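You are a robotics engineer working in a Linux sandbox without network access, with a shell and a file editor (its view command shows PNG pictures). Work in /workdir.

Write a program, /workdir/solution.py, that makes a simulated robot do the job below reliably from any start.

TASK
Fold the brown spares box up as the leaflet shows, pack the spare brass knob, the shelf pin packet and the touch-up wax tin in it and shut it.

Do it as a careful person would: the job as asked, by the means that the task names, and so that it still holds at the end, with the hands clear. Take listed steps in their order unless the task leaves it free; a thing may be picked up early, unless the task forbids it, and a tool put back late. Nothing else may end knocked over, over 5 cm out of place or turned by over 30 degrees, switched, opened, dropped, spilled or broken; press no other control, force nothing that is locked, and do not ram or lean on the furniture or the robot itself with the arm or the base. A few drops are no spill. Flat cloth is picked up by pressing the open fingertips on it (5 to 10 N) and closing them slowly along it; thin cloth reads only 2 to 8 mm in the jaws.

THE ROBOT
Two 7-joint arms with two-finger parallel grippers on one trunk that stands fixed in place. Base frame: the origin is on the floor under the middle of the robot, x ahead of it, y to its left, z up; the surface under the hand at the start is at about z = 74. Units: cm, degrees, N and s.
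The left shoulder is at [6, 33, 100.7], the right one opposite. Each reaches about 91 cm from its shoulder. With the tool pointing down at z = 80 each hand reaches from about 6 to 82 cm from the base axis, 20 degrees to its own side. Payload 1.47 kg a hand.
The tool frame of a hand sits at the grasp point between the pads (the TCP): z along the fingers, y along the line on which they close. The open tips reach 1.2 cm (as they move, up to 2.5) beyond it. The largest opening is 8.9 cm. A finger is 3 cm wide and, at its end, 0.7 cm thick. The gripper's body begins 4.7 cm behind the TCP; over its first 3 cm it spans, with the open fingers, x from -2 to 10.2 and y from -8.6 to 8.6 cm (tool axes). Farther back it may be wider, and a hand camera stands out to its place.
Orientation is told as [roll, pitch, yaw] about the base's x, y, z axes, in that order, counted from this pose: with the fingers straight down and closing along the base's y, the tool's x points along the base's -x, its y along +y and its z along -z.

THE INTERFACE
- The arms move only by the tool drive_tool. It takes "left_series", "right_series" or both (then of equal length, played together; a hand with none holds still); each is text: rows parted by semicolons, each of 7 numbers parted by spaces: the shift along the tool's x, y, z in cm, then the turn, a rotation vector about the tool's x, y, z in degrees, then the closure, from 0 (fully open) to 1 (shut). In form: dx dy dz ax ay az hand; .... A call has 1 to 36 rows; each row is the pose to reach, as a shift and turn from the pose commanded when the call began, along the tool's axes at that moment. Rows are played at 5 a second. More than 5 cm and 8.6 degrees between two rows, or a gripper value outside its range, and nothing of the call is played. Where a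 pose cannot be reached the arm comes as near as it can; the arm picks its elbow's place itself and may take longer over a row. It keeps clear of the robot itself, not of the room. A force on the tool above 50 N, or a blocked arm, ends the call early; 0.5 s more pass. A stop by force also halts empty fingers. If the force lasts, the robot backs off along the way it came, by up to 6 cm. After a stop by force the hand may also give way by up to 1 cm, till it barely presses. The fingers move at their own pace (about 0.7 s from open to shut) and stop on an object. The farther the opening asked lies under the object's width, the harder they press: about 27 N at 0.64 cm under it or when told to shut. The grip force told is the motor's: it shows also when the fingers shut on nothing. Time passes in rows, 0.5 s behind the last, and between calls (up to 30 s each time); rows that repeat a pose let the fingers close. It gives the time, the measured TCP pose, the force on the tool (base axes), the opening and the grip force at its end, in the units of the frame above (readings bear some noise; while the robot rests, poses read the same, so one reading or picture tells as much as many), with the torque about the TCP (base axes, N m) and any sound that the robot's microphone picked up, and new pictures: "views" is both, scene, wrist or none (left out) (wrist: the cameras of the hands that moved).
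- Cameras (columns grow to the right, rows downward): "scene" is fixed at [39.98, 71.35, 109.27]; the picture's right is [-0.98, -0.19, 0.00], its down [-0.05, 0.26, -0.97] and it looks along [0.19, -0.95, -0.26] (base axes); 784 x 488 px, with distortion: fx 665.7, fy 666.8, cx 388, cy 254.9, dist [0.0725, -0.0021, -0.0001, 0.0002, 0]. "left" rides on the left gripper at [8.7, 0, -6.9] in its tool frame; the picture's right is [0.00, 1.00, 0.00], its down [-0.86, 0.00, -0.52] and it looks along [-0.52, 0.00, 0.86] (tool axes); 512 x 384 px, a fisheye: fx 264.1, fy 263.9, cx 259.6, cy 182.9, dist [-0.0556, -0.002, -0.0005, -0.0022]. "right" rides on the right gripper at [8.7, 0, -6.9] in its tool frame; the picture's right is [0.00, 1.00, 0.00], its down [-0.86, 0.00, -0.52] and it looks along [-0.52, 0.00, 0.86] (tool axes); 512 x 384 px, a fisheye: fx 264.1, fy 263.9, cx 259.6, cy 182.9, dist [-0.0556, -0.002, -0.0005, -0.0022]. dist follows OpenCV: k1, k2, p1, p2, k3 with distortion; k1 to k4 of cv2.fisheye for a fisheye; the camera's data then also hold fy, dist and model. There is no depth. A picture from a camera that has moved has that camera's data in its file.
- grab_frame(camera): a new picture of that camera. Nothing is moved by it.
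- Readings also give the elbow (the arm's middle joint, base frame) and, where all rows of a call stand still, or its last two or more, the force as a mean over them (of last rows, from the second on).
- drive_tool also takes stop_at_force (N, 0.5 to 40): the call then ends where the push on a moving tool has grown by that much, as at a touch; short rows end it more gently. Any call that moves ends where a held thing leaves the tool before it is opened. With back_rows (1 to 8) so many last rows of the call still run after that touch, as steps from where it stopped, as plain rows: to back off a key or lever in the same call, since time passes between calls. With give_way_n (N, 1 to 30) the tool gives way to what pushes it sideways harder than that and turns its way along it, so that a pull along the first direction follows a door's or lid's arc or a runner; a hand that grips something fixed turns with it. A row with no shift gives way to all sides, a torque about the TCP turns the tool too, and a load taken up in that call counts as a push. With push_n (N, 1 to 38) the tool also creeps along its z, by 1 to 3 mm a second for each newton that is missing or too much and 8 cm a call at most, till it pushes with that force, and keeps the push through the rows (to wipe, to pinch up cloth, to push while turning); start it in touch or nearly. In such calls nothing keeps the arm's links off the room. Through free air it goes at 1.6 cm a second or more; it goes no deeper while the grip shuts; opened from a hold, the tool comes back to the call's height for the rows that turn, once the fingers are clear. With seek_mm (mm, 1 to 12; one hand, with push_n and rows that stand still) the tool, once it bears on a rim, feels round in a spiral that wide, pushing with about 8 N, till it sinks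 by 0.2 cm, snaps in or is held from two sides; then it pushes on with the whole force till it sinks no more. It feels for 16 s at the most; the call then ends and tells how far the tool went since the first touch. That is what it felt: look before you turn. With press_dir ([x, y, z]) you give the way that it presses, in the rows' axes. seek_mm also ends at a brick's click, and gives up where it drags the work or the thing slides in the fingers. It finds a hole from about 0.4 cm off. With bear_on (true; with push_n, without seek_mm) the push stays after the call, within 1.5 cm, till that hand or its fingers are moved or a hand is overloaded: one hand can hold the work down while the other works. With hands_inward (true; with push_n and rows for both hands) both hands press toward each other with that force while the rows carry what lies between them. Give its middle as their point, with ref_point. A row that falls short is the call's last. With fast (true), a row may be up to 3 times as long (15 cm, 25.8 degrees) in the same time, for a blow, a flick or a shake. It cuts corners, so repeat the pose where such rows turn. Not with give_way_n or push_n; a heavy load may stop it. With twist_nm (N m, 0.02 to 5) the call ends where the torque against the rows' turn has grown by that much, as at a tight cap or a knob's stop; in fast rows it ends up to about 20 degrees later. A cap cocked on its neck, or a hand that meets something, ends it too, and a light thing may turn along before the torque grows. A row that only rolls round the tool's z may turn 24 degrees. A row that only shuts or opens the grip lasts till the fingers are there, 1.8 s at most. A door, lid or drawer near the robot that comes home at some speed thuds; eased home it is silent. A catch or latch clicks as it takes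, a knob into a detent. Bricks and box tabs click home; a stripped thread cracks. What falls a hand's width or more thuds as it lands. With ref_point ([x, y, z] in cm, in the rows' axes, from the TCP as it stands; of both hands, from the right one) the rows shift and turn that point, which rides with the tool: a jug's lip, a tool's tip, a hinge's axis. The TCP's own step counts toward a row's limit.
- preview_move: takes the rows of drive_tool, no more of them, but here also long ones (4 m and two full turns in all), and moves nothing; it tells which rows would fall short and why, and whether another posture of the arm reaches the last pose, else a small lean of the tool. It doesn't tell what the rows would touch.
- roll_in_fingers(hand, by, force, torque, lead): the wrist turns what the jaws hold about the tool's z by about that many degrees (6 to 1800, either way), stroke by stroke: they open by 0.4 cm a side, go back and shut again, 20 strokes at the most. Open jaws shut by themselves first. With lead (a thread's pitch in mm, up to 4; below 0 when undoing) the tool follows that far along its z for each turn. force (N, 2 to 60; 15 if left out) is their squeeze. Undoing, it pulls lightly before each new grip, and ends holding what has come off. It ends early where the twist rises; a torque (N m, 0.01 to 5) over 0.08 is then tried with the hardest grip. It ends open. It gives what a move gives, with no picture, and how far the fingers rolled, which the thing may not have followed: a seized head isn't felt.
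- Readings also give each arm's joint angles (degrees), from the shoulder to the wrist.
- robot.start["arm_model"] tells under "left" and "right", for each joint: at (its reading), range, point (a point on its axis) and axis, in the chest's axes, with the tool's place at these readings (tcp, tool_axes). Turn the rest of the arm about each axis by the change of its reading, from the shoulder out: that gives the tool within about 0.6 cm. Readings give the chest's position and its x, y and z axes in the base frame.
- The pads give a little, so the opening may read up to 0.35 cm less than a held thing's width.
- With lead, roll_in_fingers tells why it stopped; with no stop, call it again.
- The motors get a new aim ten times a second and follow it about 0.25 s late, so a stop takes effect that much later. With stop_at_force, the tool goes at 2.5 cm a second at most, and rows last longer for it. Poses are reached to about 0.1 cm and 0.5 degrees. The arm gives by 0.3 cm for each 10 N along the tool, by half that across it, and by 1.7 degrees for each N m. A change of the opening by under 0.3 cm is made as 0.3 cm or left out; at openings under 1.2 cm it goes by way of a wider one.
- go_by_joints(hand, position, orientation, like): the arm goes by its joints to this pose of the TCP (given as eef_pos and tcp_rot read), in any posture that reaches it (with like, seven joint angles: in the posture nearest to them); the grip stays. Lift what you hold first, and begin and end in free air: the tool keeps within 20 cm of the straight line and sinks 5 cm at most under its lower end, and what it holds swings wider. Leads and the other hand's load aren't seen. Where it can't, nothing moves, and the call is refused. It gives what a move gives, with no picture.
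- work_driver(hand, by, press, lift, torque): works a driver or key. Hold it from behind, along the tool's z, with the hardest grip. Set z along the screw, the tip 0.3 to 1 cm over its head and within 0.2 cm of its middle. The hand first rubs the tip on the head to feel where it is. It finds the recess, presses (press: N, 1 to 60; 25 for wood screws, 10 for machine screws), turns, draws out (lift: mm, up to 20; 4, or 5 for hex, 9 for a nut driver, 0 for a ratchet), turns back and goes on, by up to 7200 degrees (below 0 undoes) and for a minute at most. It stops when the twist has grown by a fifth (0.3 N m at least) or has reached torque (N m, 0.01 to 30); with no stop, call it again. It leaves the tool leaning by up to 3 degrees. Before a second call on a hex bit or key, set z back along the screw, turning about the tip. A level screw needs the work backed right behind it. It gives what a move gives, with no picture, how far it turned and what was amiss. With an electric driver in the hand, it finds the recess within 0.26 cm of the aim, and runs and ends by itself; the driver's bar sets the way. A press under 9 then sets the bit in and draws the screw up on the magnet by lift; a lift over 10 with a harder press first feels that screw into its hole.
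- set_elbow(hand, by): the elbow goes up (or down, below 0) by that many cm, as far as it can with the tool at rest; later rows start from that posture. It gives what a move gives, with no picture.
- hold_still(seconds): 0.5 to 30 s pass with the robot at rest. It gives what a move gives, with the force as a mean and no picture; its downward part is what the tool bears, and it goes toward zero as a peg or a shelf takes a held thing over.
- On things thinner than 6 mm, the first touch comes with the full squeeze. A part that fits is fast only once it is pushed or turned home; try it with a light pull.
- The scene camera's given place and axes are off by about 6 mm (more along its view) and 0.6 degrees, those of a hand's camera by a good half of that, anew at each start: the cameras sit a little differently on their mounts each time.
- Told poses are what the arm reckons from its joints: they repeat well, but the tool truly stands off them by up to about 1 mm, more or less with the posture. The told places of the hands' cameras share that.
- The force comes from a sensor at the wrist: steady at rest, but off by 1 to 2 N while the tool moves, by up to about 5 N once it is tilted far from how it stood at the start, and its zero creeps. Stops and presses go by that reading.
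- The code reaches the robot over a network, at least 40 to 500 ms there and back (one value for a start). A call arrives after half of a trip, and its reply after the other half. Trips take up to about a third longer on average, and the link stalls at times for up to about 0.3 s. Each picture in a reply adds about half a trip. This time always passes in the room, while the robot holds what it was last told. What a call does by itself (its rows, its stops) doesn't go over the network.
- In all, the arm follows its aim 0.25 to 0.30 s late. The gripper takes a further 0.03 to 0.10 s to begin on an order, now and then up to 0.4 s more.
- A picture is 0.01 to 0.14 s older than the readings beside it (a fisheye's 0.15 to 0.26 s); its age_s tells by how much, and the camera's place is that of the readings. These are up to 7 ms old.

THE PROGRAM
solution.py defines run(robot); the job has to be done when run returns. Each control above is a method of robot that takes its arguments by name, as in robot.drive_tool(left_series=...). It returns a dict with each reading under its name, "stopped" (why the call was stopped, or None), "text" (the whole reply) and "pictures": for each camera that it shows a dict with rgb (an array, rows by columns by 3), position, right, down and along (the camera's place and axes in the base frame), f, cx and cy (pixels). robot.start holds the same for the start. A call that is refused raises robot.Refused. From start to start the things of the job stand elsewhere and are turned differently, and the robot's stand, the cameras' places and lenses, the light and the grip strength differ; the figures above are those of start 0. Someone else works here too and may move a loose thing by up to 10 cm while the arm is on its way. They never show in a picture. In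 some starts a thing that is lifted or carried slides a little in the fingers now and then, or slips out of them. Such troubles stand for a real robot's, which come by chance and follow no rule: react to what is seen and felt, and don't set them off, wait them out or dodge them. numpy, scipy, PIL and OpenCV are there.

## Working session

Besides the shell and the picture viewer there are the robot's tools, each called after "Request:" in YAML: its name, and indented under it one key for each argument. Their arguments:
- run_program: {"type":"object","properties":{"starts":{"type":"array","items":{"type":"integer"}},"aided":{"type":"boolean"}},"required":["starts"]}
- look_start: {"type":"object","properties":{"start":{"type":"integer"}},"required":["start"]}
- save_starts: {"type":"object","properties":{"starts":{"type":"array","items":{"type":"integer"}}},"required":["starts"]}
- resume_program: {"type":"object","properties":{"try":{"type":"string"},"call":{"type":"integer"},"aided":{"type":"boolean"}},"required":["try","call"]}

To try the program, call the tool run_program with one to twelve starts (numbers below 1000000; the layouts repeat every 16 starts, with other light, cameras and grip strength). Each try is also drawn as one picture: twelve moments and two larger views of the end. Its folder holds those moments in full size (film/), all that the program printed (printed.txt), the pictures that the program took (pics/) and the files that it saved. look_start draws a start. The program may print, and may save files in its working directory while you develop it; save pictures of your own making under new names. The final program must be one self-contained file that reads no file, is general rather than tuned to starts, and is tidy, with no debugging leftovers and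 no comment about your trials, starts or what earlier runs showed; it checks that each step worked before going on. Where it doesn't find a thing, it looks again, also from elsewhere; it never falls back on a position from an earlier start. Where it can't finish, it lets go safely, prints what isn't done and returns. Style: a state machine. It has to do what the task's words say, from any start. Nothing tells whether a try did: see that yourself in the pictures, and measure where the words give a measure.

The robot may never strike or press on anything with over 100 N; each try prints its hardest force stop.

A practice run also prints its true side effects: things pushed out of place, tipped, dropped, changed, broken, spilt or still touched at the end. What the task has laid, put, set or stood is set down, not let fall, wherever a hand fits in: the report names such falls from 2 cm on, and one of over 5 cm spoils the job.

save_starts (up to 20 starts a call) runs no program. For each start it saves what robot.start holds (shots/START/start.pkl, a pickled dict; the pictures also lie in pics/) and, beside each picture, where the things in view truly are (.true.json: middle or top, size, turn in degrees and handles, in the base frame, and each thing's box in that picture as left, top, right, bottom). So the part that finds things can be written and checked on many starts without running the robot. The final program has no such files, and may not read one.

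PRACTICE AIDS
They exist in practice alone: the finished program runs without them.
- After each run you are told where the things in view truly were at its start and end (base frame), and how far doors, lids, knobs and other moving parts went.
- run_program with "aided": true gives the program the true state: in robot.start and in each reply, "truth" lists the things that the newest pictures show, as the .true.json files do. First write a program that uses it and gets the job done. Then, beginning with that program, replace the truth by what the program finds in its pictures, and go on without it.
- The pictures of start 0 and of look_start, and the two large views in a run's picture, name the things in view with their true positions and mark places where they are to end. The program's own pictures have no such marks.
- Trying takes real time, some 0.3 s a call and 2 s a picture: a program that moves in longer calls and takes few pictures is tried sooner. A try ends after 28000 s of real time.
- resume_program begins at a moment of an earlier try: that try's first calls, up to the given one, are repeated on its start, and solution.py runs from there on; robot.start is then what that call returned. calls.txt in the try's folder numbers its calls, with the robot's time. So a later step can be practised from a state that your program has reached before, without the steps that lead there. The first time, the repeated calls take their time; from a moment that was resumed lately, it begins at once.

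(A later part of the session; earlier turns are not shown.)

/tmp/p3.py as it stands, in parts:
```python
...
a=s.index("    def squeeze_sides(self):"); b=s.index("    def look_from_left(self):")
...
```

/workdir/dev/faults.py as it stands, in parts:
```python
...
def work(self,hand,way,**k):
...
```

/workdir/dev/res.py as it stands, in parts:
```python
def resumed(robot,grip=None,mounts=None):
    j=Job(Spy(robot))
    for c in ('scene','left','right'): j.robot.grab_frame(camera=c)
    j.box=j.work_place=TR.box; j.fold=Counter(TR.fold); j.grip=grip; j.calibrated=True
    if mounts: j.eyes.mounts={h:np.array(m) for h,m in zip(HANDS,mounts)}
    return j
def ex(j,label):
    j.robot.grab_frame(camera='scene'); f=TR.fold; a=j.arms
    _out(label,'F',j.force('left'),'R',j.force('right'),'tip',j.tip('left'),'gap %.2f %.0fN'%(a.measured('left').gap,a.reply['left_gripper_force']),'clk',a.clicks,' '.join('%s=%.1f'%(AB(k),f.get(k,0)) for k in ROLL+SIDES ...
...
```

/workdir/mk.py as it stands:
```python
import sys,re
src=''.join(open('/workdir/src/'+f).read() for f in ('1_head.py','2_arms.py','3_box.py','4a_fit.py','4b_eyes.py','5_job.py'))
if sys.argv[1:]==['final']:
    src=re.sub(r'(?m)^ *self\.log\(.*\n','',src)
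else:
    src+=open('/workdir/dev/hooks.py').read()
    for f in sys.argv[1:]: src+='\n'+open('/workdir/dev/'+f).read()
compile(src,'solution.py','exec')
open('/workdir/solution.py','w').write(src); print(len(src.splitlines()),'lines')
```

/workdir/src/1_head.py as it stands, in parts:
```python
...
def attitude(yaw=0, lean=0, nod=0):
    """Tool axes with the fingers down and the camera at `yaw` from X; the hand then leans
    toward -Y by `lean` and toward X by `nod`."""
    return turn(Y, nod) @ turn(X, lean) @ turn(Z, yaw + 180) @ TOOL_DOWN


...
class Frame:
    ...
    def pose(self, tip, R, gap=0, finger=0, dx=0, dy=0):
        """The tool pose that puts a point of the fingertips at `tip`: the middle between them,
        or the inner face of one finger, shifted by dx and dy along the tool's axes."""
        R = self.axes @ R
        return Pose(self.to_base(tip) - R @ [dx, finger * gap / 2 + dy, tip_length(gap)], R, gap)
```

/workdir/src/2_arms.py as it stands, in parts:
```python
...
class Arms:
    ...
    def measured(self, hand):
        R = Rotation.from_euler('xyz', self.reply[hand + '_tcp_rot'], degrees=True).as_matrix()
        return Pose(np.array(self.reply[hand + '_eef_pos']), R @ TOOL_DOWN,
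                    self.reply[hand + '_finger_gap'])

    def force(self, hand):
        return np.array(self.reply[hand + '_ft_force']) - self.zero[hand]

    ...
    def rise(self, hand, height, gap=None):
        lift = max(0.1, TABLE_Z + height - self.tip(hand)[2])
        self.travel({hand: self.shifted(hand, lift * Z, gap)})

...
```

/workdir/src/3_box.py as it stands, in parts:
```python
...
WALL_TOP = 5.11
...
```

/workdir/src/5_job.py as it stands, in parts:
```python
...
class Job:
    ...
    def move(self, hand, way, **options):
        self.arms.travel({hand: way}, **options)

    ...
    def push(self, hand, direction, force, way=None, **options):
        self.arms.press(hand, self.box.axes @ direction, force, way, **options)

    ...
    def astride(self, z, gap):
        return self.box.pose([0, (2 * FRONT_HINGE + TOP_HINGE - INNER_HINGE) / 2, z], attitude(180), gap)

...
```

```bash
cd /workdir && cat src/1_head.py src/3_box.py
```

```text
"""Folds the spares box as its leaflet shows, packs the three spares in it and shuts it.

Units are cm, degrees and N. Most poses are given in the box frame: its origin lies on the
table under the middle of the box's floor, X points to the near side wall, Y to the lid, Z up.
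"""
import re
from collections import Counter, namedtuple
from contextlib import suppress
from itertools import product

import cv2
import numpy as np
from scipy.ndimage import maximum_filter
from scipy.spatial.transform import Rotation

HANDS = ('left', 'right')
X, Y, Z = np.eye(3)
TOOL_DOWN = np.diag([-1.0, 1.0, -1.0])
OPEN = 8.88
FINGER_HALF = 1.5       # half a finger's width
SHUT_HALF = 0.53        # half the thickness of the two shut fingertips
SHOULDER = {'left': np.array([6, 33, 100.7]), 'right': np.array([6, -33, 100.7])}
TABLE_Z = 74.0

Pose = namedtuple('Pose', 'p R gap')
Fit = namedtuple('Fit', 'box fold agreement score')
Grasp = namedtuple('Grasp', 'R heading nod width room')
Panel = namedtuple('Panel', 'parent outward outline cut')
Spare = namedtuple('Spare', 'length width height colours spot hand_yaw')


class Setback(Exception):
    """A step did not work."""


# ---------------------------------------------------------------- geometry

def cos(a):
    return np.cos(np.radians(a))


def sin(a):
    return np.sin(np.radians(a))


def unit(v):
    return np.asarray(v, float) / np.linalg.norm(v)


def turn(axis, angle):
    """Rotation matrix about a unit axis."""
    k = np.cross(np.eye(3), axis)
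    return np.eye(3) + sin(angle) * k + (1 - cos(angle)) * k @ k


def angle_between(a, b):
    return np.degrees(np.arccos(np.clip((np.trace(a.T @ b) - 1) / 2, -1, 1)))


def wrap(angle, period=360):
    return (angle + period / 2) % period - period / 2


def attitude(yaw=0, lean=0, nod=0):
    """Tool axes with the fingers down and the camera at `yaw` from X; the hand then leans
    toward -Y by `lean` and toward X by `nod`."""
    return turn(Y, nod) @ turn(X, lean) @ turn(Z, yaw + 180) @ TOOL_DOWN


def tool_axes(x, z):
    return np.column_stack([x, np.cross(z, x), z])


def finger_toward(R, direction):
    """Which finger (+1 or -1 along the tool's y) lies toward a direction."""
    return 1 if R[:, 1] @ direction > 0 else -1


def tip_length(gap):
    """How far the fingertips reach beyond the TCP; they swing forward as they shut."""
    return np.sqrt(5.5 ** 2 - (3.5465 - (OPEN - gap) / 2) ** 2) - 3.0039


def wrist_reach(hand, tcp, R):
    """How far the arm's wrist joint is from its shoulder with the tool in this pose."""
    flange = tcp - 24.6 * R[:, 2] - SHOULDER[hand]
    along = flange @ R[:, 2]
    return np.hypot(along, np.linalg.norm(flange - along * R[:, 2]) - 7.6)


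class Frame:
    """A frame that lies on the table."""

    def __init__(self, x, y, yaw):
        self.x, self.y, self.yaw = x, y, yaw
        self.origin = np.array([x, y, TABLE_Z])
        self.axes = turn(Z, yaw)

    def to_base(self, points):
        return self.origin + np.asarray(points, float) @ self.axes.T

    def from_base(self, points):
        return (np.asarray(points, float) - self.origin) @ self.axes

    def pose(self, tip, R, gap=0, finger=0, dx=0, dy=0):
        """The tool pose that puts a point of the fingertips at `tip`: the middle between them,
        or the inner face of one finger, shifted by dx and dy along the tool's axes."""
        R = self.axes @ R
        return Pose(self.to_base(tip) - R @ [dx, finger * gap / 2 + dy, tip_length(gap)], R, gap)


# ---------------------------------------------------------------- the box and the spares

CARD = 0.3
SIDE_HINGE, SIDE_EDGE, EAR_HINGE, EAR_END = 8.15, 12.97, 6.82, -12.8
FRONT_HINGE, TOP_HINGE, INNER_HINGE, FRONT_EDGE = -7.17, -11.98, -12.65, -17.35
BACK_HINGE, LID_HINGE, FLAP_HINGE, FLAP_EDGE, WING_HINGE = 7.16, 11.96, 25.25, 29.15, 7.67
LID_LENGTH = FLAP_HINGE - LID_HINGE
WALL_TOP = 5.11
NEAR, FAR, FRONT, BACK = 1, -1, -1, 1


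def side_name(sx):
    return ('near' if sx == NEAR else 'far') + ' side'


def ear_name(sx, sy):
    return ('near' if sx == NEAR else 'far') + (' back' if sy == BACK else ' front') + ' ear'


def wing_name(sx):
    return ('near' if sx == NEAR else 'far') + ' wing'


def make_panels():
    """The blank's panels, parents first. An outline is convex and begins with the panel's own
    crease; `cut` numbers those of its edges that are cut."""
    panels = {}

    def add(name, parent, outward, outline, cut):
        panels[name] = Panel(parent, outward, np.array(outline, float), cut)

    def strip(half, first, last, end=None):
        return [(-half, first), (half, first), (end or half, last), (-(end or half), last)]

    add('floor', None, Y, strip(SIDE_HINGE, FRONT_HINGE, BACK_HINGE), ())
    add('front wall', 'floor', -Y, strip(8.2, FRONT_HINGE, TOP_HINGE), (1, 3))
    add('wall top', 'front wall', -Y, strip(8.0, TOP_HINGE, INNER_HINGE), (1, 3))
    add('inner wall', 'wall top', -Y, strip(7.85, INNER_HINGE, FRONT_EDGE, 7.65), (1, 2, 3))
    add('back wall', 'floor', Y, strip(8.2, BACK_HINGE, LID_HINGE), (1, 3))
    add('lid', 'back wall', Y, strip(WING_HINGE, LID_HINGE, FLAP_HINGE), ())
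    add('lid flap', 'lid', Y, strip(7.25, FLAP_HINGE, FLAP_EDGE, 6.1), (1, 2, 3))
    for sx in (NEAR, FAR):
        add(side_name(sx), 'floor', sx * X, [(sx * x, y) for y, x in strip(EAR_HINGE, SIDE_HINGE, SIDE_EDGE)], (2,))
        for sy, end in ((FRONT, -EAR_END), (BACK, 12.4)):
            corners = [(8.45, EAR_HINGE), (12.8, EAR_HINGE), (12.8, end - 2), (11.8, end), (8.45, end)]
            add(ear_name(sx, sy), side_name(sx), sy * Y, [(sx * x, sy * y) for x, y in corners], (1, 2, 3, 4))
        corners = [(0.7, 0), (12.65, 0), (11.2, 3.95), (4.7, 3.95), (2.6, 2.8), (1.3, 1.3)]
        add(wing_name(sx), 'lid', sx * X, [(sx * (WING_HINGE + d), LID_HINGE + s) for s, d in corners], (1, 2, 3, 4, 5))
    return panels


PANELS = make_panels()


def place_panels(box, fold):
    """For each panel the turn and shift that take the flat blank's points to the base frame."""
    placed = {'floor': (box.axes, box.origin + CARD / 2 * Z)}
    for name, panel in PANELS.items():
        if panel.parent:
            R, shift = placed[panel.parent]
            hinge, bend = np.array([*panel.outline[0], 0]), turn(np.cross(panel.outward, Z), fold[name])
            placed[name] = (R @ bend, shift + R @ (hinge - bend @ hinge))
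    return placed


def front_point(wall, beta, along, top=None):
    """Y and Z of a point on the inner wall's outer face, `along` from its crease. The front wall
    stands at `wall`; the wall top and the inner wall are bent from it by `beta` together."""
    top = min(90, 0.65 * beta) if top is None else top
    y, z = FRONT_HINGE, CARD / 2
    for length, angle in ((FRONT_HINGE - TOP_HINGE, wall), (TOP_HINGE - INNER_HINGE, wall + top),
                          (along, wall + beta)):
        y, z = y - length * cos(angle), z + length * sin(angle)
    return y - CARD / 2 * sin(wall + beta), z - CARD / 2 * cos(wall + beta)


def lid_axes(back, lid):
    """The middle of the lid's hinge, the direction along the lid, and its inner face's normal."""
    wall, slope = LID_HINGE - BACK_HINGE, back + lid
    return (np.array([0, BACK_HINGE + wall * cos(back), CARD / 2 + wall * sin(back)]),
            np.array([0, cos(slope), sin(slope)]), np.array([0, -sin(slope), cos(slope)]))


SPARES = {      # colours: of its top, then of its underside; spot and hand_yaw: where and how it goes in the box
    'spare brass knob': Spare(3.0, 3.0, 2.8, ['gold'], (0.2, -2.7), 90),
    'shelf pin packet': Spare(5.0, 3.4, 1.8, ['green'], (3.6, 1.4), 180),
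    'touch-up wax tin': Spare(4.5, 4.5, 1.9, ['blue', 'silver'], (-3.6, 1.0), 180),
}
DISH, DISH_FLOOR = (25.0, 11.0), 0.4


def footprint(frame, length, width, hollow=False):
    """Points that fill a rectangle, or a circle if its sides are equal, or that line its rim."""
    grid = np.meshgrid(*(np.linspace(-side / 2, side / 2, int(4 * side)) for side in (length, width)))
    x, y = (part.ravel() for part in grid)
    depth = length / 2 - np.hypot(x, y) if length == width else np.minimum(length / 2 - abs(x), width / 2 - abs(y))
    return frame.to_base(np.column_stack([x, y, 0 * x])[(depth >= 0) & (depth < (0.5 if hollow else np.inf))])


def clearance(points, frame, xs, ys):
    """How far the nearest point stays out of a rectangle in a frame; below 0 if one lies in it."""
    x, y, _ = frame.from_base(points).T
    return np.min(np.max([xs[0] - x, x - xs[1], ys[0] - y, y - ys[1]], axis=0), initial=99)
```

```bash
cd /workdir && cat src/4a_fit.py src/4b_eyes.py; cat dev/res.py dev/x.py; for d in runs/052_*; do echo -n "$d "; grep -E '^  see' $d/log.txt | grep -oE ' q0\.[0-9]+' | sort | head -4 | tr '\n' ' '; echo; done
```

```text
# ---------------------------------------------------------------- pictures and the box's edges

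def disc(size):
    return cv2.getStructuringElement(cv2.MORPH_ELLIPSE, (size, size))


def without_specks(mask, size):
    return cv2.morphologyEx(mask.astype(np.uint8), cv2.MORPH_OPEN, disc(size))


def sample(image, pixels):
    """An image's values at pixels that come as an array of rows by columns by 2."""
    return cv2.remap(image, pixels.astype(np.float32), None, cv2.INTER_LINEAR, borderValue=0)


class Picture:
    """A picture of a hand's fisheye camera. `mount` corrects the camera's told place and axes."""

    def __init__(self, hand, data, mount):
        self.hand, self.mount, self.rgb = hand, mount, data['rgb']
        self.told = np.array(data['position']), np.array([data['right'], data['down'], data['along']])
        self.focal, self.centre = np.array([data['f'], data['fy']]), np.array([data['cx'], data['cy']])
        self.lens = [*data['dist'][::-1], 1]
        red, green, blue = np.log(cv2.GaussianBlur(self.rgb.astype(np.float32), (0, 0), 0.8) + 12).transpose(2, 0, 1)
        self.tone = np.dstack([(red + green + blue) / 3, 1.5 * (red - green), 1.5 * (green - blue)])
        tint = np.dstack([red - green, green - blue])
        self.tint = tint - np.median(tint[red - blue > 0.3], axis=0)       # against the table and the card
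        warmth = self.tint.sum(axis=2)
        dark = without_specks(self.rgb.max(axis=2) < np.where(warmth < -0.2, 62, 36), 7)
        self.lit = 1 - cv2.dilate(dark, disc(7)).astype(np.float32)
        self.usable = 1 - cv2.dilate(dark | without_specks(warmth < -0.3, 7), disc(9)).astype(np.float32)

    def camera(self, mount=None):
        mount = self.mount if mount is None else mount
        position, axes = self.told
        return position + mount[:3] @ axes, Rotation.from_rotvec(mount[3:], degrees=True).as_matrix() @ axes

    def project(self, points, mount=None):
        position, axes = self.camera(mount)
        ray = (points - position) @ axes.T
        off = np.linalg.norm(ray[..., :2], axis=-1, keepdims=True) + 1e-9
        angle = np.arctan2(off, ray[..., 2:])
        radius = np.where(angle < 1.15, angle * np.polyval(self.lens, angle ** 2), 3)
        return self.centre + self.focal * radius * ray[..., :2] / off

    def from_above(self, image, corner, size, cell, height):
        """The image as seen straight from above on a level; rows run along y, columns along x."""
        x, y = np.meshgrid(*(corner[k] + cell * np.arange(size) for k in (0, 1)))
        return sample(image, self.project(np.dstack([x, y, np.full_like(x, TABLE_Z + height)])))


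class Edges:
    """Points along those edges of the folded blank that a picture can show."""

    def __init__(self, picture, box, fold, names=PANELS, spacing=0.5):
        placed, eye = place_panels(box, fold), picture.camera()[0]
        parts = [(name, *part) for name in names for part in self.lines(name, fold[name])]
        owners, points, along = [], [np.zeros((0, 3))], [np.zeros((0, 3))]
        for name, a, b, normals in parts:
            R, shift = placed[name]
            count = max(1, int(np.linalg.norm(b - a) / spacing))
            row = a + (b - a) * (np.arange(count)[:, None] + 0.5) / count
            row = row[(((eye - shift) @ R - row) @ np.array(normals).T).max(axis=1) > 0]
            owners += [name] * len(row)
            points.append(row)
            along.append(np.tile(unit(b - a), (len(row), 1)))
        self.owners, self.flat, self.along = np.array(owners), np.vstack(points), np.vstack(along)
        self.keep(~self.hidden(placed, eye))

    @staticmethod
    def lines(name, angle):
        """Ends of a panel's edges on the flat blank, with the normals of the faces that meet there."""
        panel = PANELS[name]
        corners = np.pad(panel.outline, ((0, 0), (0, 1)))
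        for k in panel.cut:
            a, b = corners[k], corners[(k + 1) % len(corners)]
            rim = np.cross(unit(b - a), Z)
            rim *= np.sign(rim @ (a - corners.mean(axis=0)))
            for face in (Z, -Z):
                yield a + CARD / 2 * face, b + CARD / 2 * face, (face, rim)
        if angle > 12:
            between = cos(angle / 2) * Z + sin(angle / 2) * panel.outward
            for offset in (CARD / 2 / cos(angle / 2) * between, -CARD / 2 * between):
                parent_face = cos(angle) * Z + sin(angle) * panel.outward
                faces = (between,) if offset[2] > 0 else (-Z, -parent_face)
                yield corners[0] + offset, corners[1] + offset, faces

    def keep(self, chosen):
        self.owners, self.flat, self.along = self.owners[chosen], self.flat[chosen], self.along[chosen]

    def points(self, placed, step=0.0):
        points = self.flat + step * self.along
        for name in set(self.owners):
            mine, (R, shift) = self.owners == name, placed[name]
            points[mine] = points[mine] @ R.T + shift
        return points

    def hidden(self, placed, eye):
        points = self.points(placed)
        hidden = np.zeros(len(points), bool)
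        for name, (R, shift) in placed.items():
            start, sight = (points - shift) @ R, (eye - points) @ R
            sight /= np.linalg.norm(sight, axis=1, keepdims=True)
            corners = PANELS[name].outline
            sides = np.roll(corners, -1, axis=0) - corners
            for level in (CARD / 2, -CARD / 2):
                way = (level - start[:, 2]) / (sight[:, 2] + 1e-9)
                hit = (start + way[:, None] * sight)[:, None, :2] - corners
                side = sides[:, 0] * hit[..., 1] - sides[:, 1] * hit[..., 0]
                hidden |= (way > 0.12) & ((side > 0).all(axis=1) | (side < 0).all(axis=1)) & (self.owners != name)
        return hidden

    def profiles(self, picture, placed, offsets):
        """Keeps the points that fall on usable parts of the picture. Tells their pixels, the edges'
        normals there, and the picture's slope across each edge at these offsets from it."""
        pixels = picture.project(self.points(placed))
        along = picture.project(self.points(placed, 0.1)) - pixels
        length = np.linalg.norm(along, axis=1)
        chosen = (sample(picture.usable, pixels[:, None])[:, 0] > 0.99) & (length > 0.15) if len(pixels) else []
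        self.keep(chosen)
        if not len(self.flat):
            return None
        pixels, along = pixels[chosen], along[chosen] / length[chosen, None]
        normals = along[:, ::-1] * [-1, 1]
        across = pixels[:, None] + offsets[:, None] * normals[:, None]
        slope = sum(side * sample(picture.tone, across + step * along[:, None] + side * normals[:, None])
                    for side in (-1, 1) for step in (-3, -1.5, 0, 1.5, 3)) / 10
        return pixels, normals, np.linalg.norm(slope, axis=2)


def clearness(slope):
    return 1 - 1 / (1 + (np.maximum(slope, 0) / 0.015) ** 2)


def edge_support(pictures, box, fold, names=PANELS):
    """For each stretch of picture that these panels' edges cross, how clear an edge is there.
    The slope beside the edge is taken off, so that soft shadows do not count."""
    found, placed = [np.zeros(0)], place_panels(box, fold)
    offsets = np.array([-1.5, -0.75, 0, 0.75, 1.5, -6, -4, 4, 6])
    for picture in pictures:
        seen = Edges(picture, box, fold, names, 0.3).profiles(picture, placed, offsets)
        if seen:
            pixels, _, slope = seen
            distinct = np.unique(pixels // 5 @ [1, 1000], return_index=True)[1]
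            found.append(clearness(slope[distinct, :5].max(axis=1) - slope[distinct, 5:].min(axis=1)))
    return np.concatenate(found)


def refine(pictures, box, fold, spread, blurs=(3.0, 1.5), mounts=None):
    """Fits the box's place, the panels' angles (`spread` tells how far each may be off) and, if
    asked, the cameras' mounts, by drawing the model's edges toward those in the pictures."""
    names, hands = list(spread), list(mounts or ())
    first = np.concatenate([[box.x, box.y, box.yaw], [fold[name] for name in names], np.zeros(6 * len(hands))])
    doubt = np.concatenate([[3, 3, 10], list(spread.values()), np.tile([0.3] * 3 + [0.4] * 3, len(hands))])
    offsets = np.arange(-10, 10.1, 0.5)

    def unpack(v):
        place, angles, corrections = np.split(v, [3, 3 + len(names)])
        return (Frame(*place), Counter({**fold, **dict(zip(names, angles))}),
                dict(zip(hands, corrections.reshape(-1, 6))))

    values = first.copy()
    for blur in blurs:
        nudged = [unpack(values + 0.02 * step) for step in np.eye(len(values))]
        nudged = [(place_panels(b, f), m) for b, f, m in nudged]
        box, now, corrected = unpack(values)
        gains, peaks = [], []
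        for picture in pictures:
            picture.mount = corrected.get(picture.hand, picture.mount)
            edges = Edges(picture, box, now)
            seen = edges.profiles(picture, place_panels(box, now), offsets)
            if seen:
                pixels, normals, slope = seen
                gains.append(np.column_stack([((picture.project(edges.points(placed), m.get(picture.hand)) - pixels)
                                               * normals).sum(axis=1) / 0.02 for placed, m in nudged]))
                top = (slope >= np.roll(slope, 1, axis=1)) & (slope > np.roll(slope, -1, axis=1))
                peaks.append(top * clearness(slope) * slope / (slope.max(axis=1, keepdims=True) + 1e-6))
        if not gains:
            break
        gain, peak, change = np.vstack(gains), np.vstack(peaks), np.zeros(len(values))
        for width in np.geomspace(blur, blur / 2, 8):
            pull = peak * np.exp(-0.5 * ((offsets - (gain @ change)[:, None]) / width) ** 2)
            total = pull.sum(axis=1)
            weight = total / (total + 0.15) / 3 ** 2
            wanted = pull @ offsets / (total + 1e-9)
            change = np.linalg.solve((gain.T * weight) @ gain + np.diag(doubt ** -2.0),
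                                     gain.T @ (weight * wanted) + (first - values) / doubt ** 2)
        values += change
    box, now, corrected = unpack(values)
    if mounts:
        mounts.update(corrected)
    return box, now


def search(pictures, box, fold, reach, turns, cell=0.25):
    """The places, within `reach` of the box and turned from it by one of `turns`, at which the
    model's level edges run along the most edges in the pictures; the best comes first."""
    window, margin = 2 * int(reach / cell) + 1, int(34 / cell)
    corner = box.origin[:2] - cell * (window // 2 + margin)
    scores = np.zeros((len(turns), window, window), np.float32)
    for picture in pictures:
        edges, placed, fields = Edges(picture, box, fold, spacing=0.8), place_panels(box, fold), {}
        points = edges.points(placed)
        for point, along in zip(points - box.origin, edges.points(placed, 1) - points):
            if abs(along[2]) > 0.3:
                continue
            level = round(point[2] / 0.3) * 0.3 if point[2] < 6 else round(point[2])
            if level not in fields:
                tone, usable = (picture.from_above(image, corner, window + 2 * margin, cell, level)
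                                for image in (picture.tone, picture.usable))
                slope = cv2.Sobel(tone, -1, 1, 0, scale=1 / 8) + 1j * cv2.Sobel(tone, -1, 0, 1, scale=1 / 8)
                field = (slope ** 2).sum(axis=2) / ((np.abs(slope) ** 2).sum(axis=2) + 0.02 ** 2)
                field *= cv2.erode(usable, disc(3))
                fields[level] = [cv2.GaussianBlur(part.copy(), (0, 0), 1) for part in (field.real, field.imag)]
            for score, angle in zip(scores, turns):
                spin = np.exp(1j * np.radians(angle))
                spot, normal = complex(*point[:2]) * spin / cell, (1j * complex(*along[:2]) * spin) ** 2
                row, column = margin + round(spot.imag), margin + round(spot.real)
                for field, part in zip(fields[level], (normal.real, normal.imag)):
                    score += float(part) * field[row:row + window, column:column + window]
    tops = np.argwhere(scores == maximum_filter(scores, 5))
    tops = tops[np.argsort(-scores[tuple(tops.T)])[:3]]
    return [Frame(box.x + cell * (column - window // 2), box.y + cell * (row - window // 2), box.yaw + turns[k])
            for k, row, column in tops]


def borne_by(name):
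    """A panel and all panels that hang on it."""
    return [name] + [other for child, panel in PANELS.items() if panel.parent == name for other in borne_by(child)]


def best_angles(pictures, box, fold, choices):
    """Out of these choices of angles for some panels, the one at which their edges show best."""
    names = {borne for name in choices[0] for borne in borne_by(name)}

    def score(angles):
        support = edge_support(pictures, box, Counter({**fold, **angles}), names)
        return (support - 0.5).sum() - 0.03 * sum(abs(angles[name] - fold[name]) for name in angles)

    return Counter({**fold, **max(choices, key=score)})


def seek_angles(pictures, box, fold, panels, jointly=False):
    """Seeks these panels' angles anew, anywhere between flat and a little past the given ones."""
    most = {name: int(fold[name]) + 25 for name in panels}
    if jointly:
        first, *others = panels
        pairs = product(range(0, most[first], 5), range(0, max(map(most.get, others)), 5))
        fold = best_angles(pictures, box, fold, [{first: a, **dict.fromkeys(others, b)} for a, b in pairs])
    for name in panels:
        fold = best_angles(pictures, box, fold, [{name: a} for a in range(0, most[name], 2)])
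    return fold


def fit(pictures, box, fold, panels):
    """Fits the box, and the angles of `panels`, from about where they are."""
    spread = {name: 3.0 if name in panels else 2.0 for name in PANELS if fold[name] > 0 or name in panels}
    box, fitted = refine(pictures, box, fold, spread, (5.0, 3.5, 2.0))
    for name in panels:
        fitted = best_angles(pictures, box, fitted, [{name: fitted[name] + a} for a in np.arange(-9, 10, 1.5)])
    box, fitted = refine(pictures, box, fitted, spread, (2.0, 1.2))
    support = edge_support(pictures, box, fitted)
    return Fit(box, Counter({**fold, **{name: fitted[name] for name in panels}}),
               (support.sum() + 5) / (len(support) + 10), (support - 0.55).sum())


class Eyes:
    """Finds the box, the spares and what stands about them with the hands' cameras."""

    CORNER = np.array([15.0, -60.0])        # of the part of the room that is searched

    def __init__(self, robot):
        self.robot = robot
        self.mounts = {hand: np.zeros(6) for hand in HANDS}
        self.table_edge = self.CORNER[0]
        self.obstacles = np.zeros((0, 3))
        self.dish = None
        self.spares = {}

    def view(self, hand):
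        return Picture(hand, self.robot.grab_frame(camera=hand)['pictures'][hand], self.mounts[hand])

    def find_box(self, pictures, box, guesses, panels=(), reach=11, turns=24, least=0.58):
        """The box's place and its panels' angles. The first guess at the angles is the likeliest;
        the box is sought where it was, and then wherever it fits best."""
        def fits(place, jointly=False):
            sought = [seek_angles(pictures, place, guesses[0], panels, jointly)] if panels else []
            first, *others = (fit(pictures, place, fold, panels) for fold in guesses + sought)
            return [first._replace(score=first.score + 3)] + others

        found = fits(box, jointly=len(panels) > 2)
        if max(trial.agreement for trial in found) < 0.8:
            places = search(pictures, box, guesses[0], reach, np.arange(-turns, turns + 1, 2))
            for place in places + [box] * (len(panels) > 1):
                found += fits(place, jointly=len(panels) > 1)
                if max(trial.agreement for trial in found) > 0.77:
                    break
        best = max(found, key=lambda trial: trial.score)
        if best.agreement < least:
            raise Setback('the box was not found in the pictures')
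        return best.box, best.fold

    def calibrate(self, pictures, box):
        """Corrects the cameras' mounts from pictures that show the flat blank from several sides."""
        mounts = dict(self.mounts)
        box, flat = refine(pictures, box, Counter(), {}, (6, 3, 1.5, 1.2), mounts)
        if edge_support(pictures, box, flat).mean() < 0.68:
            raise Setback('the pictures of the blank do not agree')
        self.mounts = mounts
        return box

    def map_table(self, pictures, box):
        """Finds the table's near edge, and the grey and white things on it: the dish and the leaflet."""
        cell, size = 0.5, 220
        steps, seen, foreign = [], 0, 0
        for picture in pictures:
            tone, tint, lit = (picture.from_above(image, self.CORNER, size, cell, 0.4)
                               for image in (picture.tone, picture.tint, picture.lit))
            shade = np.ma.array(tone[..., 0] + 2 * tint[..., 1], mask=lit < 0.99)[40:190]
            steps.append(shade[:, 4:] - shade[:, :-4])
            seen, foreign = seen + (lit > 0.99), foreign + (lit > 0.99) * (tint[..., 1] < -0.14)
        steps, xs = np.ma.vstack(steps), self.CORNER[0] + cell * np.arange(size)
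        step = np.ma.median(steps, axis=0).filled(0) * (steps.count(axis=0) > 30) * (xs[2:-2] < box.x)
        self.table_edge = xs[2:-2][step.argmax()] if step.max() > 0.15 else xs[2:-2][step != 0].min()
        rows, columns = np.nonzero(without_specks((foreign > 0) & (foreign == seen) & (xs > self.table_edge + 1), 4))
        self.obstacles = np.column_stack([xs[columns], self.CORNER[1] + cell * rows, np.full(len(rows), TABLE_Z)])

    def find_spares(self, picture, handled=()):
        """Notes where the spares and their dish lie; tells which of the spares this picture shows.
        Those that have been handled may lie upside down."""
        cell, size, (eye, axes) = 0.125, 640, picture.camera()
        corner = eye[:2] + (eye[2] - TABLE_Z) * axes[2, :2] - cell * size / 2
        layers = np.dstack([picture.tint, picture.tone[..., 0], picture.lit])
        redness, yellowness, shade, lit = picture.from_above(layers, corner, size, cell, 1.6).transpose(2, 0, 1)
        brightness = np.exp(shade - np.median(shade[lit > 0.5]))

        def outlines(mask):
            mask = cv2.morphologyEx((mask & (shade > 3.2)).astype(np.uint8), cv2.MORPH_CLOSE, disc(5))
            for contour in cv2.findContours(without_specks(mask, 5), cv2.RETR_EXTERNAL, cv2.CHAIN_APPROX_SIMPLE)[0]:
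                hull = (corner + cell * cv2.convexHull(contour)[:, 0]).astype(np.float32)
                x, y = hull.mean(axis=0)
                if 0 < x - self.table_edge < 58 and abs(y) < 48:
                    yield hull

        for hull in outlines((redness + yellowness < -0.22) & (lit > 0.5)):
            middle, sides, yaw = oriented_box(hull)
            if np.abs(sides - DISH).max() < 1.5:
                self.dish = Frame(*middle, yaw)
        likeness = {'gold': yellowness / 0.5,
                    'green': np.minimum(-redness - 0.15, yellowness + 0.36) / 0.25,
                    'blue': -(redness / 2 + yellowness + 0.35) * brightness / 0.3,
                    'silver': -yellowness * (brightness > 0.85) * (redness > -0.3) / 0.2}
        found = {}
        for name, spare in SPARES.items():
            best = 1.4
            for side, colour in enumerate(spare.colours[:1 + (name in handled)]):
                for hull in (hull for least in (0.45, 0.6, 0.8, 1.1) for hull in outlines(likeness[colour] > least)):
                    sweep = (hull.mean(axis=0) - eye[:2]) / (eye[2] - TABLE_Z - 1)
                    middle, sides, yaw = oriented_box(hull, sweep)
                    misfit = np.abs(sides - [spare.length, spare.width]).max()
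                    if side:
                        roundness = cv2.contourArea(hull) / (np.pi * cv2.minEnclosingCircle(hull)[1] ** 2)
                        misfit += 0.7 if roundness > 0.8 else np.inf
                    if misfit < best:
                        best, found[name] = misfit, Frame(*middle, yaw)
        self.spares.update(found)
        return found


def oriented_box(hull, sweep=(0, 0)):
    """Middle, length and width, and yaw of the rectangle round an outline, less the `sweep`
    by which a slanted view draws out a thing that has height."""
    middle, sides, yaw = cv2.minAreaRect(hull)
    sides = sides - np.abs(turn(Z, -yaw)[:2, :2] @ sweep)
    return (middle, sides, yaw) if sides[0] >= sides[1] else (middle, sides[::-1], yaw + 90)
def resumed(robot,grip=None,mounts=None):
    j=Job(Spy(robot))
    for c in ('scene','left','right'): j.robot.grab_frame(camera=c)
    j.box=j.work_place=TR.box; j.fold=Counter(TR.fold); j.grip=grip; j.calibrated=True
    if mounts: j.eyes.mounts={h:np.array(m) for h,m in zip(HANDS,mounts)}
    return j
def ex(j,label):
    j.robot.grab_frame(camera='scene'); f=TR.fold; a=j.arms
    _out(label,'F',j.force('left'),'R',j.force('right'),'tip',j.tip('left'),'gap %.2f %.0fN'%(a.measured('left').gap,a.reply['left_gripper_force']),'clk',a.clicks,' '.join('%s=%.1f'%(AB(k),f.get(k,0)) for k in ROLL+SIDES+EARS[::2]))
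def run(robot):
    try: experiment(robot)
    except Exception: traceback.print_exc(file=LOG); LOG.flush()
def experiment(robot):
    j=resumed(robot,('right',6.9)); a=j.arms
    a.aim['left']=a.aim['left']._replace(p=a.aim['left'].p-a.force('left')/22)
    a.aim['right']=a.aim['right']._replace(p=a.aim['right'].p-a.force('right')/22)
    j.work('left',[j.astride(1.9,1.4)]+[j.astride(1.9,0.55)]*4,turn_step=3); ex(j,'pinch')
    R=attitude(90,-18)
    at=lambda z,gap:j.box.pose([0,6.9,z],R,gap)
    j.work('right',at(6,7.9),step=0.6); a.settle('right'); j.work('right',[at(6,2)]*3); j.work('right',at(2.8,2),step=0.8); ex(j,'between')
    for g in (3.8,4.2,4.6,5.0):
        j.work('right',[at(2.8,g)]*3); ex(j,'open %s -> %.2f %.0fN'%(g,a.measured('right').gap,a.reply['right_gripper_force']))
    j.work('right',[at(2.8,2)]*3); ex(j,'shut')
    j.work('left',j.astride(1.1,0.55),step=0.2); ex(j,'stroke')
    j.work('left',[j.astride(1.3,3)]*2); a.rise('left',WALL_TOP+1.5); ex(j,'let go')
    j.move('left', [j.box.pose([0, -6.75, WALL_TOP + z], attitude(180)) for z in (1.5, 1.5, 1.5, 0.5)])
    for f in (8,16,26):
        j.push('left',-Z,f,rows=8); ex(j,'press %d'%f)
runs/052_start81  q0.77  q0.80  q0.81  q0.82 
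runs/052_start82  q0.72  q0.75  q0.75  q0.76 
runs/052_start85  q0.73  q0.79  q0.80  q0.80 
runs/052_start86  q0.75  q0.75  q0.82  q0.85 
runs/052_start87  q0.63  q0.67  q0.73  q0.75 
runs/052_start88  q0.77  q0.78  q0.79  q0.79 
runs/052_start90  q0.80  q0.80  q0.80  q0.83 
runs/052_start91  q0.70  q0.70  q0.79  q0.83 
runs/052_start92  q0.76  q0.77  q0.78  q0.80 
runs/052_start93  q0.58  q0.59  q0.81  q0.83 
runs/052_start95  q0.84  q0.84  q0.86  q0.86 
runs/052_start96  q0.83  q0.83  q0.84  q0.84 
```

```bash
cd /workdir && for d in runs/04[459]_* runs/05*; do awk -v d=$d '/^== /{s=$2} /^  see/{match($0,/ q0\.[0-9]+/); q=substr($0,RSTART+2,4); if (q+0<0.70) print d, s, substr($0,1,60), substr($0,index($0,"off="))} /NOT SEEN/{print d,s,$0}' $d/log.txt; done | cut -c1-170 | grep -v 050_start17 | head -70; grep -n 'call' runs/052_start82/calls.txt | head -3; sed -n 174,192p runs/052_start82/calls.txt | cut -c1-150
```

```text
runs/044_start16 lock_front   NOT SEEN 236 0.68
runs/044_start16 seat_tabs   NOT SEEN 241 0.74
runs/044_start16 seat_tabs   NOT SEEN 251 0.68
runs/044_start16 seat_tabs   NOT SEEN 256 0.74
runs/044_start16 seat_tabs   NOT SEEN 266 0.69
runs/044_start16 seat_tabs   NOT SEEN 271 0.74
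runs/044_start16 seat_tabs   NOT SEEN 281 0.68
runs/044_start16 seat_tabs   NOT SEEN 286 0.74
runs/044_start16 seat_tabs   NOT SEEN 296 0.68
runs/044_start16 seat_tabs   NOT SEEN 301 0.74
runs/044_start16 seat_tabs   NOT SEEN 311 0.69
runs/044_start17 slide_blank   NOT SEEN 9 0.74
runs/044_start17 slide_blank   NOT SEEN 21 0.72
runs/044_start17 slide_blank   NOT SEEN 33 0.74
runs/044_start17 slide_blank   NOT SEEN 45 0.75
runs/044_start17 slide_blank   NOT SEEN 57 0.73
runs/045_start16 slide_blank   see 9 [60.0 -16.1 159] q0.67 n4  |  off=(-0.3 0.3 0.9) off=(-0.3 0.3 0.9)
runs/045_start34 slide_blank   see 9 [63.9 -9.2 149] q0.69 n4  |  off=(0.2 0.4 0.2) off=(0.2 0.4 0.2)
runs/049_start16 slide_blank   see 9 [60.0 -16.1 159] q0.69 n4  |  off=(-0.3 0.3 0.8) off=(-0.3 0.3 0.8)
runs/049_start34 slide_blank   see 9 [63.9 -9.2 149] q0.66 n4  |  off=(0.2 0.4 0.1) off=(0.2 0.4 0.1)
runs/049_start42 slide_blank   see 9 [48.4 -5.4 150] q0.64 n4  |  off=(0.2 -0.0 0.5) off=(0.2 -0.0 0.5)
runs/049_start48 slide_blank   see 9 [59.9 -16.7 160] q0.68 n4  |  off=(-0.2 -0.4 -0.2) off=(-0.2 -0.4 -0.2)
runs/050_start16 slide_blank   see 9 [60.0 -16.1 159] q0.66 n4  |  off=(-0.3 0.2 0.9) off=(-0.3 0.2 0.9)
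runs/050_start25 roll_front   see 330 [57.1 -31.5 181] q0.69 n10 FW*=52 WT*=28 IW=18 | F off=(-0.0 0.2 0.8)
runs/050_start25 roll_front   see 366 [56.2 -30.7 182] q0.69 n10 FW*=51 WT*=37 IW=49 | F off=(-0.3 0.1 -0.1)
runs/050_start34 slide_blank   see 9 [63.9 -9.2 149] q0.68 n4  |  off=(0.2 0.4 0.1) off=(0.2 0.4 0.1)
runs/051_start60 slide_blank   see 9 [49.6 -12.7 156] q0.69 n4  |  off=(0.2 0.2 -0.2) off=(0.2 0.2 -0.2)
runs/051_start60 slide_blank   see 20 [51.0 -17.5 180] q0.68 n4  |  off=(0.3 0.4 0.0) off=(0.3 0.4 0.0)
runs/051_start73 slide_blank   see 9 [64.3 -5.8 186] q0.63 n4  |  off=(0.0 -0.5 -0.2) off=(0.0 -0.5 -0.2)
runs/052_start87 slide_blank   NOT SEEN 9 0.58
runs/052_start87 slide_blank   see 18 [64.1 -5.5 196] q0.67 n4  |  off=(-0.1 -0.1 0.6) off=(-0.1 -0.1 0.6)
runs/052_start87 survey   NOT SEEN 24 0.73
runs/052_start87 slide_blank   see 33 [64.4 -6.0 197] q0.63 n4  |  off=(0.0 -0.6 0.1) off=(0.0 -0.6 0.1)
runs/052_start93 slide_blank   see 9 [54.5 -2.3 160] q0.58 n4  |  off=(0.2 0.3 0.0) off=(0.2 0.3 0.0)
runs/052_start93 slide_blank   see 22 [47.9 -6.3 187] q0.59 n4  |  off=(0.1 -0.4 0.2) off=(0.1 -0.4 0.2)
174 361.3 s grab_frame
175 366.2 s drive_tool
176 370.2 s drive_tool
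177 374.3 s drive_tool
178 374.6 s grab_frame
179 377.4 s drive_tool
180 378.9 s drive_tool
181 380.7 s drive_tool
182 381.9 s drive_tool
183 383.4 s drive_tool
184 383.7 s grab_frame
185 386.7 s drive_tool
186 387.0 s grab_frame
187 389.1 s drive_tool
188 389.4 s grab_frame
189 390.8 s drive_tool
190 392.2 s drive_tool
191 392.6 s grab_frame
192 393.1 s grab_frame
```

```bash
cd /workdir && grep -E '^mounts' runs/052_start82/log.txt && cat > dev/x.py <<'E'
def experiment(robot):
    j=resumed(robot,('right',6.9)); a=j.arms
    a.aim['left']=a.aim['left']._replace(p=a.aim['left'].p-a.force('left')/22)
    a.aim['right']=a.aim['right']._replace(p=a.aim['right'].p-a.force('right')/22)
    j.work('left',[j.astride(1.9,1.4)]+[j.astride(1.9,0.55)]*4,turn_step=3); ex(j,'pinch')
    R=attitude(90,-18)
    at=lambda z,gap:j.box.pose([0,6.9,z],R,gap)
    j.move('right',[at(6.5,7.9)]+[at(6.5,2)]*3,step=0.8); ex(j,'off'); j.work('right',at(2.8,2),step=0.8); ex(j,'between')
    for z,g in ((2.8,3.8),(3.0,4.2),(3.2,4.6),(3.4,5.0),(3.6,5.4)):
        j.work('right',[at(z,g)]*3); ex(j,'open %s %s -> %.2f %.0fN'%(z,g,a.measured('right').gap,a.reply['right_gripper_force']))
    j.work('left',j.astride(1.1,0.55),step=0.2); ex(j,'stroke')
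    j.work('right',[at(3.6,2)]*3); ex(j,'shut')
    j.work('left',[j.astride(1.3,3)]*2); a.rise('left',WALL_TOP+1.5); ex(j,'let go')
    j.move('left', [j.box.pose([0, -6.75, WALL_TOP + z], attitude(180)) for z in (1.5, 1.5, 1.5, 0.5)])
    for f in (8,16):
        j.push('left',-Z,f,rows=8); ex(j,'press %d'%f)
E
python mk.py res.py x.py
```

```text
mounts (-0.23 0.32 -0.58 0.15 -0.24 -0.32) (-0.01 -0.51 -0.14 0.16 0.10 0.01) 
1782 lines
```

Request:
resume_program:
  try: "052_start82"
  call: 183
  aided: true

```text
start 82: the program ran to its end; ended at 418 s after 31 calls; force stops 0; side effects: spares box roll is still touched; picture: runs/053_start82/film.png
truly, at the start (base frame, cm): brown spares box middle [63.5, -9.5, 74.1], turned 149.0 degrees; spare brass knob middle [59.1, 26.1, 75.8], turned -73.0 degrees; brown spares box inside top [63.4, -9.6, 74.3], turned 149.0 degrees; shelf pin packet middle [66.5, 28.4, 75.3], turned -67.0 degrees; touch-up wax tin middle [74.0, 30.7, 75.3], turned -73.0 degrees; brown spares box right back ear middle [49.6, -12.3, 74.1], turned to 0.0 degrees (shut 90.0, open 0.0); brown spares box right side middle [54.4, -4.1, 74.1], turned to -0.0 degrees (shut 90.0, open 0.0); brown spares box right lid wing middle [45.6, -20.9, 74.1], turned to 0.0 degrees (shut 90.0, open 0.0); brown spares box right front ear middle [59.4, 4.3, 74.1], turned to -0.0 degrees (shut 90.0, open 0.0); brown spares box back wall middle [58.6, -17.7, 74.1], turned to -0.0 degrees (shut 90.0, open 0.0); spares dish middle [66.5, 28.4, 74.7], turned -73.0 degrees; brown spares box lid middle [54.0, -25.5, 74.1], turned to 0.0 degrees (shut 90.0, open 0.0); brown spares box front wall middle [68.4, -1.2, 74.1], turned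 to -0.0 degrees (shut 90.0, open 0.0); brown spares box lid flap middle [49.6, -32.9, 74.1], turned to 0.0 degrees (shut 90.0, open 0.0)
truly, at the end (base frame, cm): brown spares box middle [51.0, -5.4, 74.1], turned -177.0 degrees; spare brass knob middle [59.1, 26.1, 75.8], turned -73.0 degrees; brown spares box inside top [51.0, -5.6, 74.3], turned -177.0 degrees; shelf pin packet middle [66.5, 28.4, 75.3], turned -67.0 degrees; touch-up wax tin middle [74.0, 30.7, 75.3], turned -73.0 degrees; brown spares box wall top middle [50.6, 1.3, 79.0], turned to 82.2 degrees (shut 90.0, open 0.0); brown spares box inner wall middle [50.7, 1.0, 76.7], turned to 96.9 degrees (shut 90.0, open 0.0); brown spares box front wall middle [50.6, 1.7, 76.6], turned to 90.6 degrees (shut 90.0, open 0.0); brown spares box back wall middle [51.5, -15.0, 74.1], turned to -0.0 degrees (shut 90.0, open 0.0); brown spares box right back ear middle [45.9, -12.5, 76.6], turned to 90.1 degrees (shut 90.0, open 0.0); brown spares box left back ear middle [56.9, -12.0, 76.6], turned to 89.0 degrees (shut 90.0, open 0.0); brown spares box left front ear middle [55.9, 1.6, 76.6], turned to 90.9 degrees (shut 90.0, open 0.0); brown spares box right front ear middle [45.4, 1.1, 76.6], turned to 90.9 degrees (shut 90.0, open 0.0); brown spares box left side middle [59.2, -5.0, 76.6], turned to 88.9 degrees (shut 90.0, open 0.0); brown spares box right side middle [42.8, -5.8, 76.6], turned to 88.9 degrees (shut 90.0, open 0.0); brown spares box lid middle [52.0, -24.0, 74.2], turned to 0.0 degrees (shut 90.0, open 0.0)
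truly, parts that move: brown spares box right back ear turns from 90 (shut) to 0 (open) degrees: 0 at the start, -10.5 to 154.1 on the way, 90.1 at the end; brown spares box right side turns from 90 (shut) to 0 (open) degrees: -0 at the start, -0 to 141.3 on the way, 88.9 at the end; brown spares box right lid wing turns from 90 (shut) to 0 (open) degrees: 0 at the start, 0 to 0 on the way, 0 at the end; brown spares box right front ear turns from 90 (shut) to 0 (open) degrees: -0 at the start, -10.2 to 146.1 on the way, 90.9 at the end; brown spares box back wall turns from 90 (shut) to 0 (open) degrees: -0 at the start, -0.7 to 1.2 on the way, -0 at the end; brown spares box lid turns from 90 (shut) to 0 (open) degrees: 0 at the start, -0.2 to 0.4 on the way, 0 at the end; brown spares box front wall turns from 90 (shut) to 0 (open) degrees: -0 at the start, -0 to 92.8 on the way, 90.6 at the end; brown spares box lid flap turns from 90 (shut) to 0 (open) degrees: 0 at the start, 0 to 0 on the way, -0 at the end
```

```bash
cd /workdir; cat runs/053_start82/log.txt | cut -c1-220
```

```text
pinch F (-0.45 -0.98 0.00) R (-0.78 0.34 4.20) tip (0.03 -6.95 1.87) gap 0.93 9N clk 0 FW=90.0 WT=70.1 IW=110.0 NS=90.9 FS=91.8 NFE=90.0 FFE=90.0
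off F (-0.11 -0.09 0.10) R (0.00 0.00 0.00) tip (0.03 -6.96 1.87) gap 0.95 10N clk 0 FW=90.0 WT=70.2 IW=109.8 NS=88.3 FS=91.8 NFE=90.0 FFE=90.0
between F (-0.01 -0.10 0.10) R (0.31 0.18 -0.10) tip (0.03 -6.96 1.87) gap 0.93 9N clk 0 FW=90.0 WT=70.3 IW=109.8 NS=88.3 FS=91.8 NFE=90.0 FFE=90.0
open 2.8 3.8 -> 3.85 0N F (-0.54 -0.77 0.00) R (-0.08 0.40 2.10) tip (0.03 -6.98 1.86) gap 0.95 10N clk 0 FW=90.0 WT=70.4 IW=109.7 NS=88.3 FS=90.5 NFE=90.0 FFE=90.0
open 3.0 4.2 -> 4.28 0N F (0.18 -0.31 0.30) R (0.13 0.59 -0.10) tip (0.03 -6.96 1.88) gap 0.93 9N clk 0 FW=90.0 WT=70.5 IW=109.6 NS=88.3 FS=88.5 NFE=90.0 FFE=90.0
open 3.2 4.6 -> 4.47 0N F (-0.51 -0.17 0.50) R (0.61 0.17 -0.10) tip (0.01 -6.96 1.89) gap 0.93 10N clk 0 FW=90.0 WT=70.9 IW=109.2 NS=88.3 FS=88.3 NFE=90.0 FFE=90.0
open 3.4 5.0 -> 5.05 0N F (-0.51 -0.17 0.10) R (0.60 -0.03 2.50) tip (0.03 -6.97 1.86) gap 0.93 10N clk 0 FW=89.9 WT=71.2 IW=108.9 NS=88.4 FS=88.4 NFE=90.0 FFE=90.0
open 3.6 5.4 -> 5.47 0N F (-0.42 -0.28 0.40) R (0.40 -0.02 -0.80) tip (0.02 -6.96 1.89) gap 0.93 9N clk 0 FW=89.9 WT=71.4 IW=108.7 NS=88.3 FS=88.3 NFE=90.0 FFE=90.0
stroke F (4.04 -3.12 13.30) R (-0.30 0.02 -1.10) tip (-0.09 -6.84 1.84) gap 0.95 9N clk 0 FW=90.0 WT=73.8 IW=106.4 NS=88.4 FS=88.5 NFE=90.0 FFE=90.0
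shut F (3.10 -2.07 12.00) R (0.40 0.08 0.10) tip (-0.11 -6.82 1.79) gap 0.95 9N clk 0 FW=89.8 WT=77.1 IW=103.2 NS=88.6 FS=88.6 NFE=90.0 FFE=90.0
let go F (0.00 0.00 0.00) R (0.30 0.08 0.00) tip (0.02 -6.97 6.68) gap 3.00 0N clk 0 FW=89.5 WT=77.7 IW=101.3 NS=88.6 FS=88.6 NFE=90.0 FFE=90.0
   >> 28 drive_tool ['heard: click, click']
press 8 F (1.85 -1.00 6.90) R (0.40 0.08 0.00) tip (-0.04 -6.61 5.17) gap 0.00 20N clk 2 FW=89.9 WT=80.8 IW=98.2 NS=88.8 FS=88.8 NFE=90.0 FFE=90.0
press 16 F (5.15 -3.07 16.50) R (0.60 -0.03 0.00) tip (-0.05 -6.54 5.11) gap 0.00 20N clk 2 FW=90.6 WT=82.1 IW=97.0 NS=88.8 FS=88.8 NFE=90.0 FFE=90.0
```

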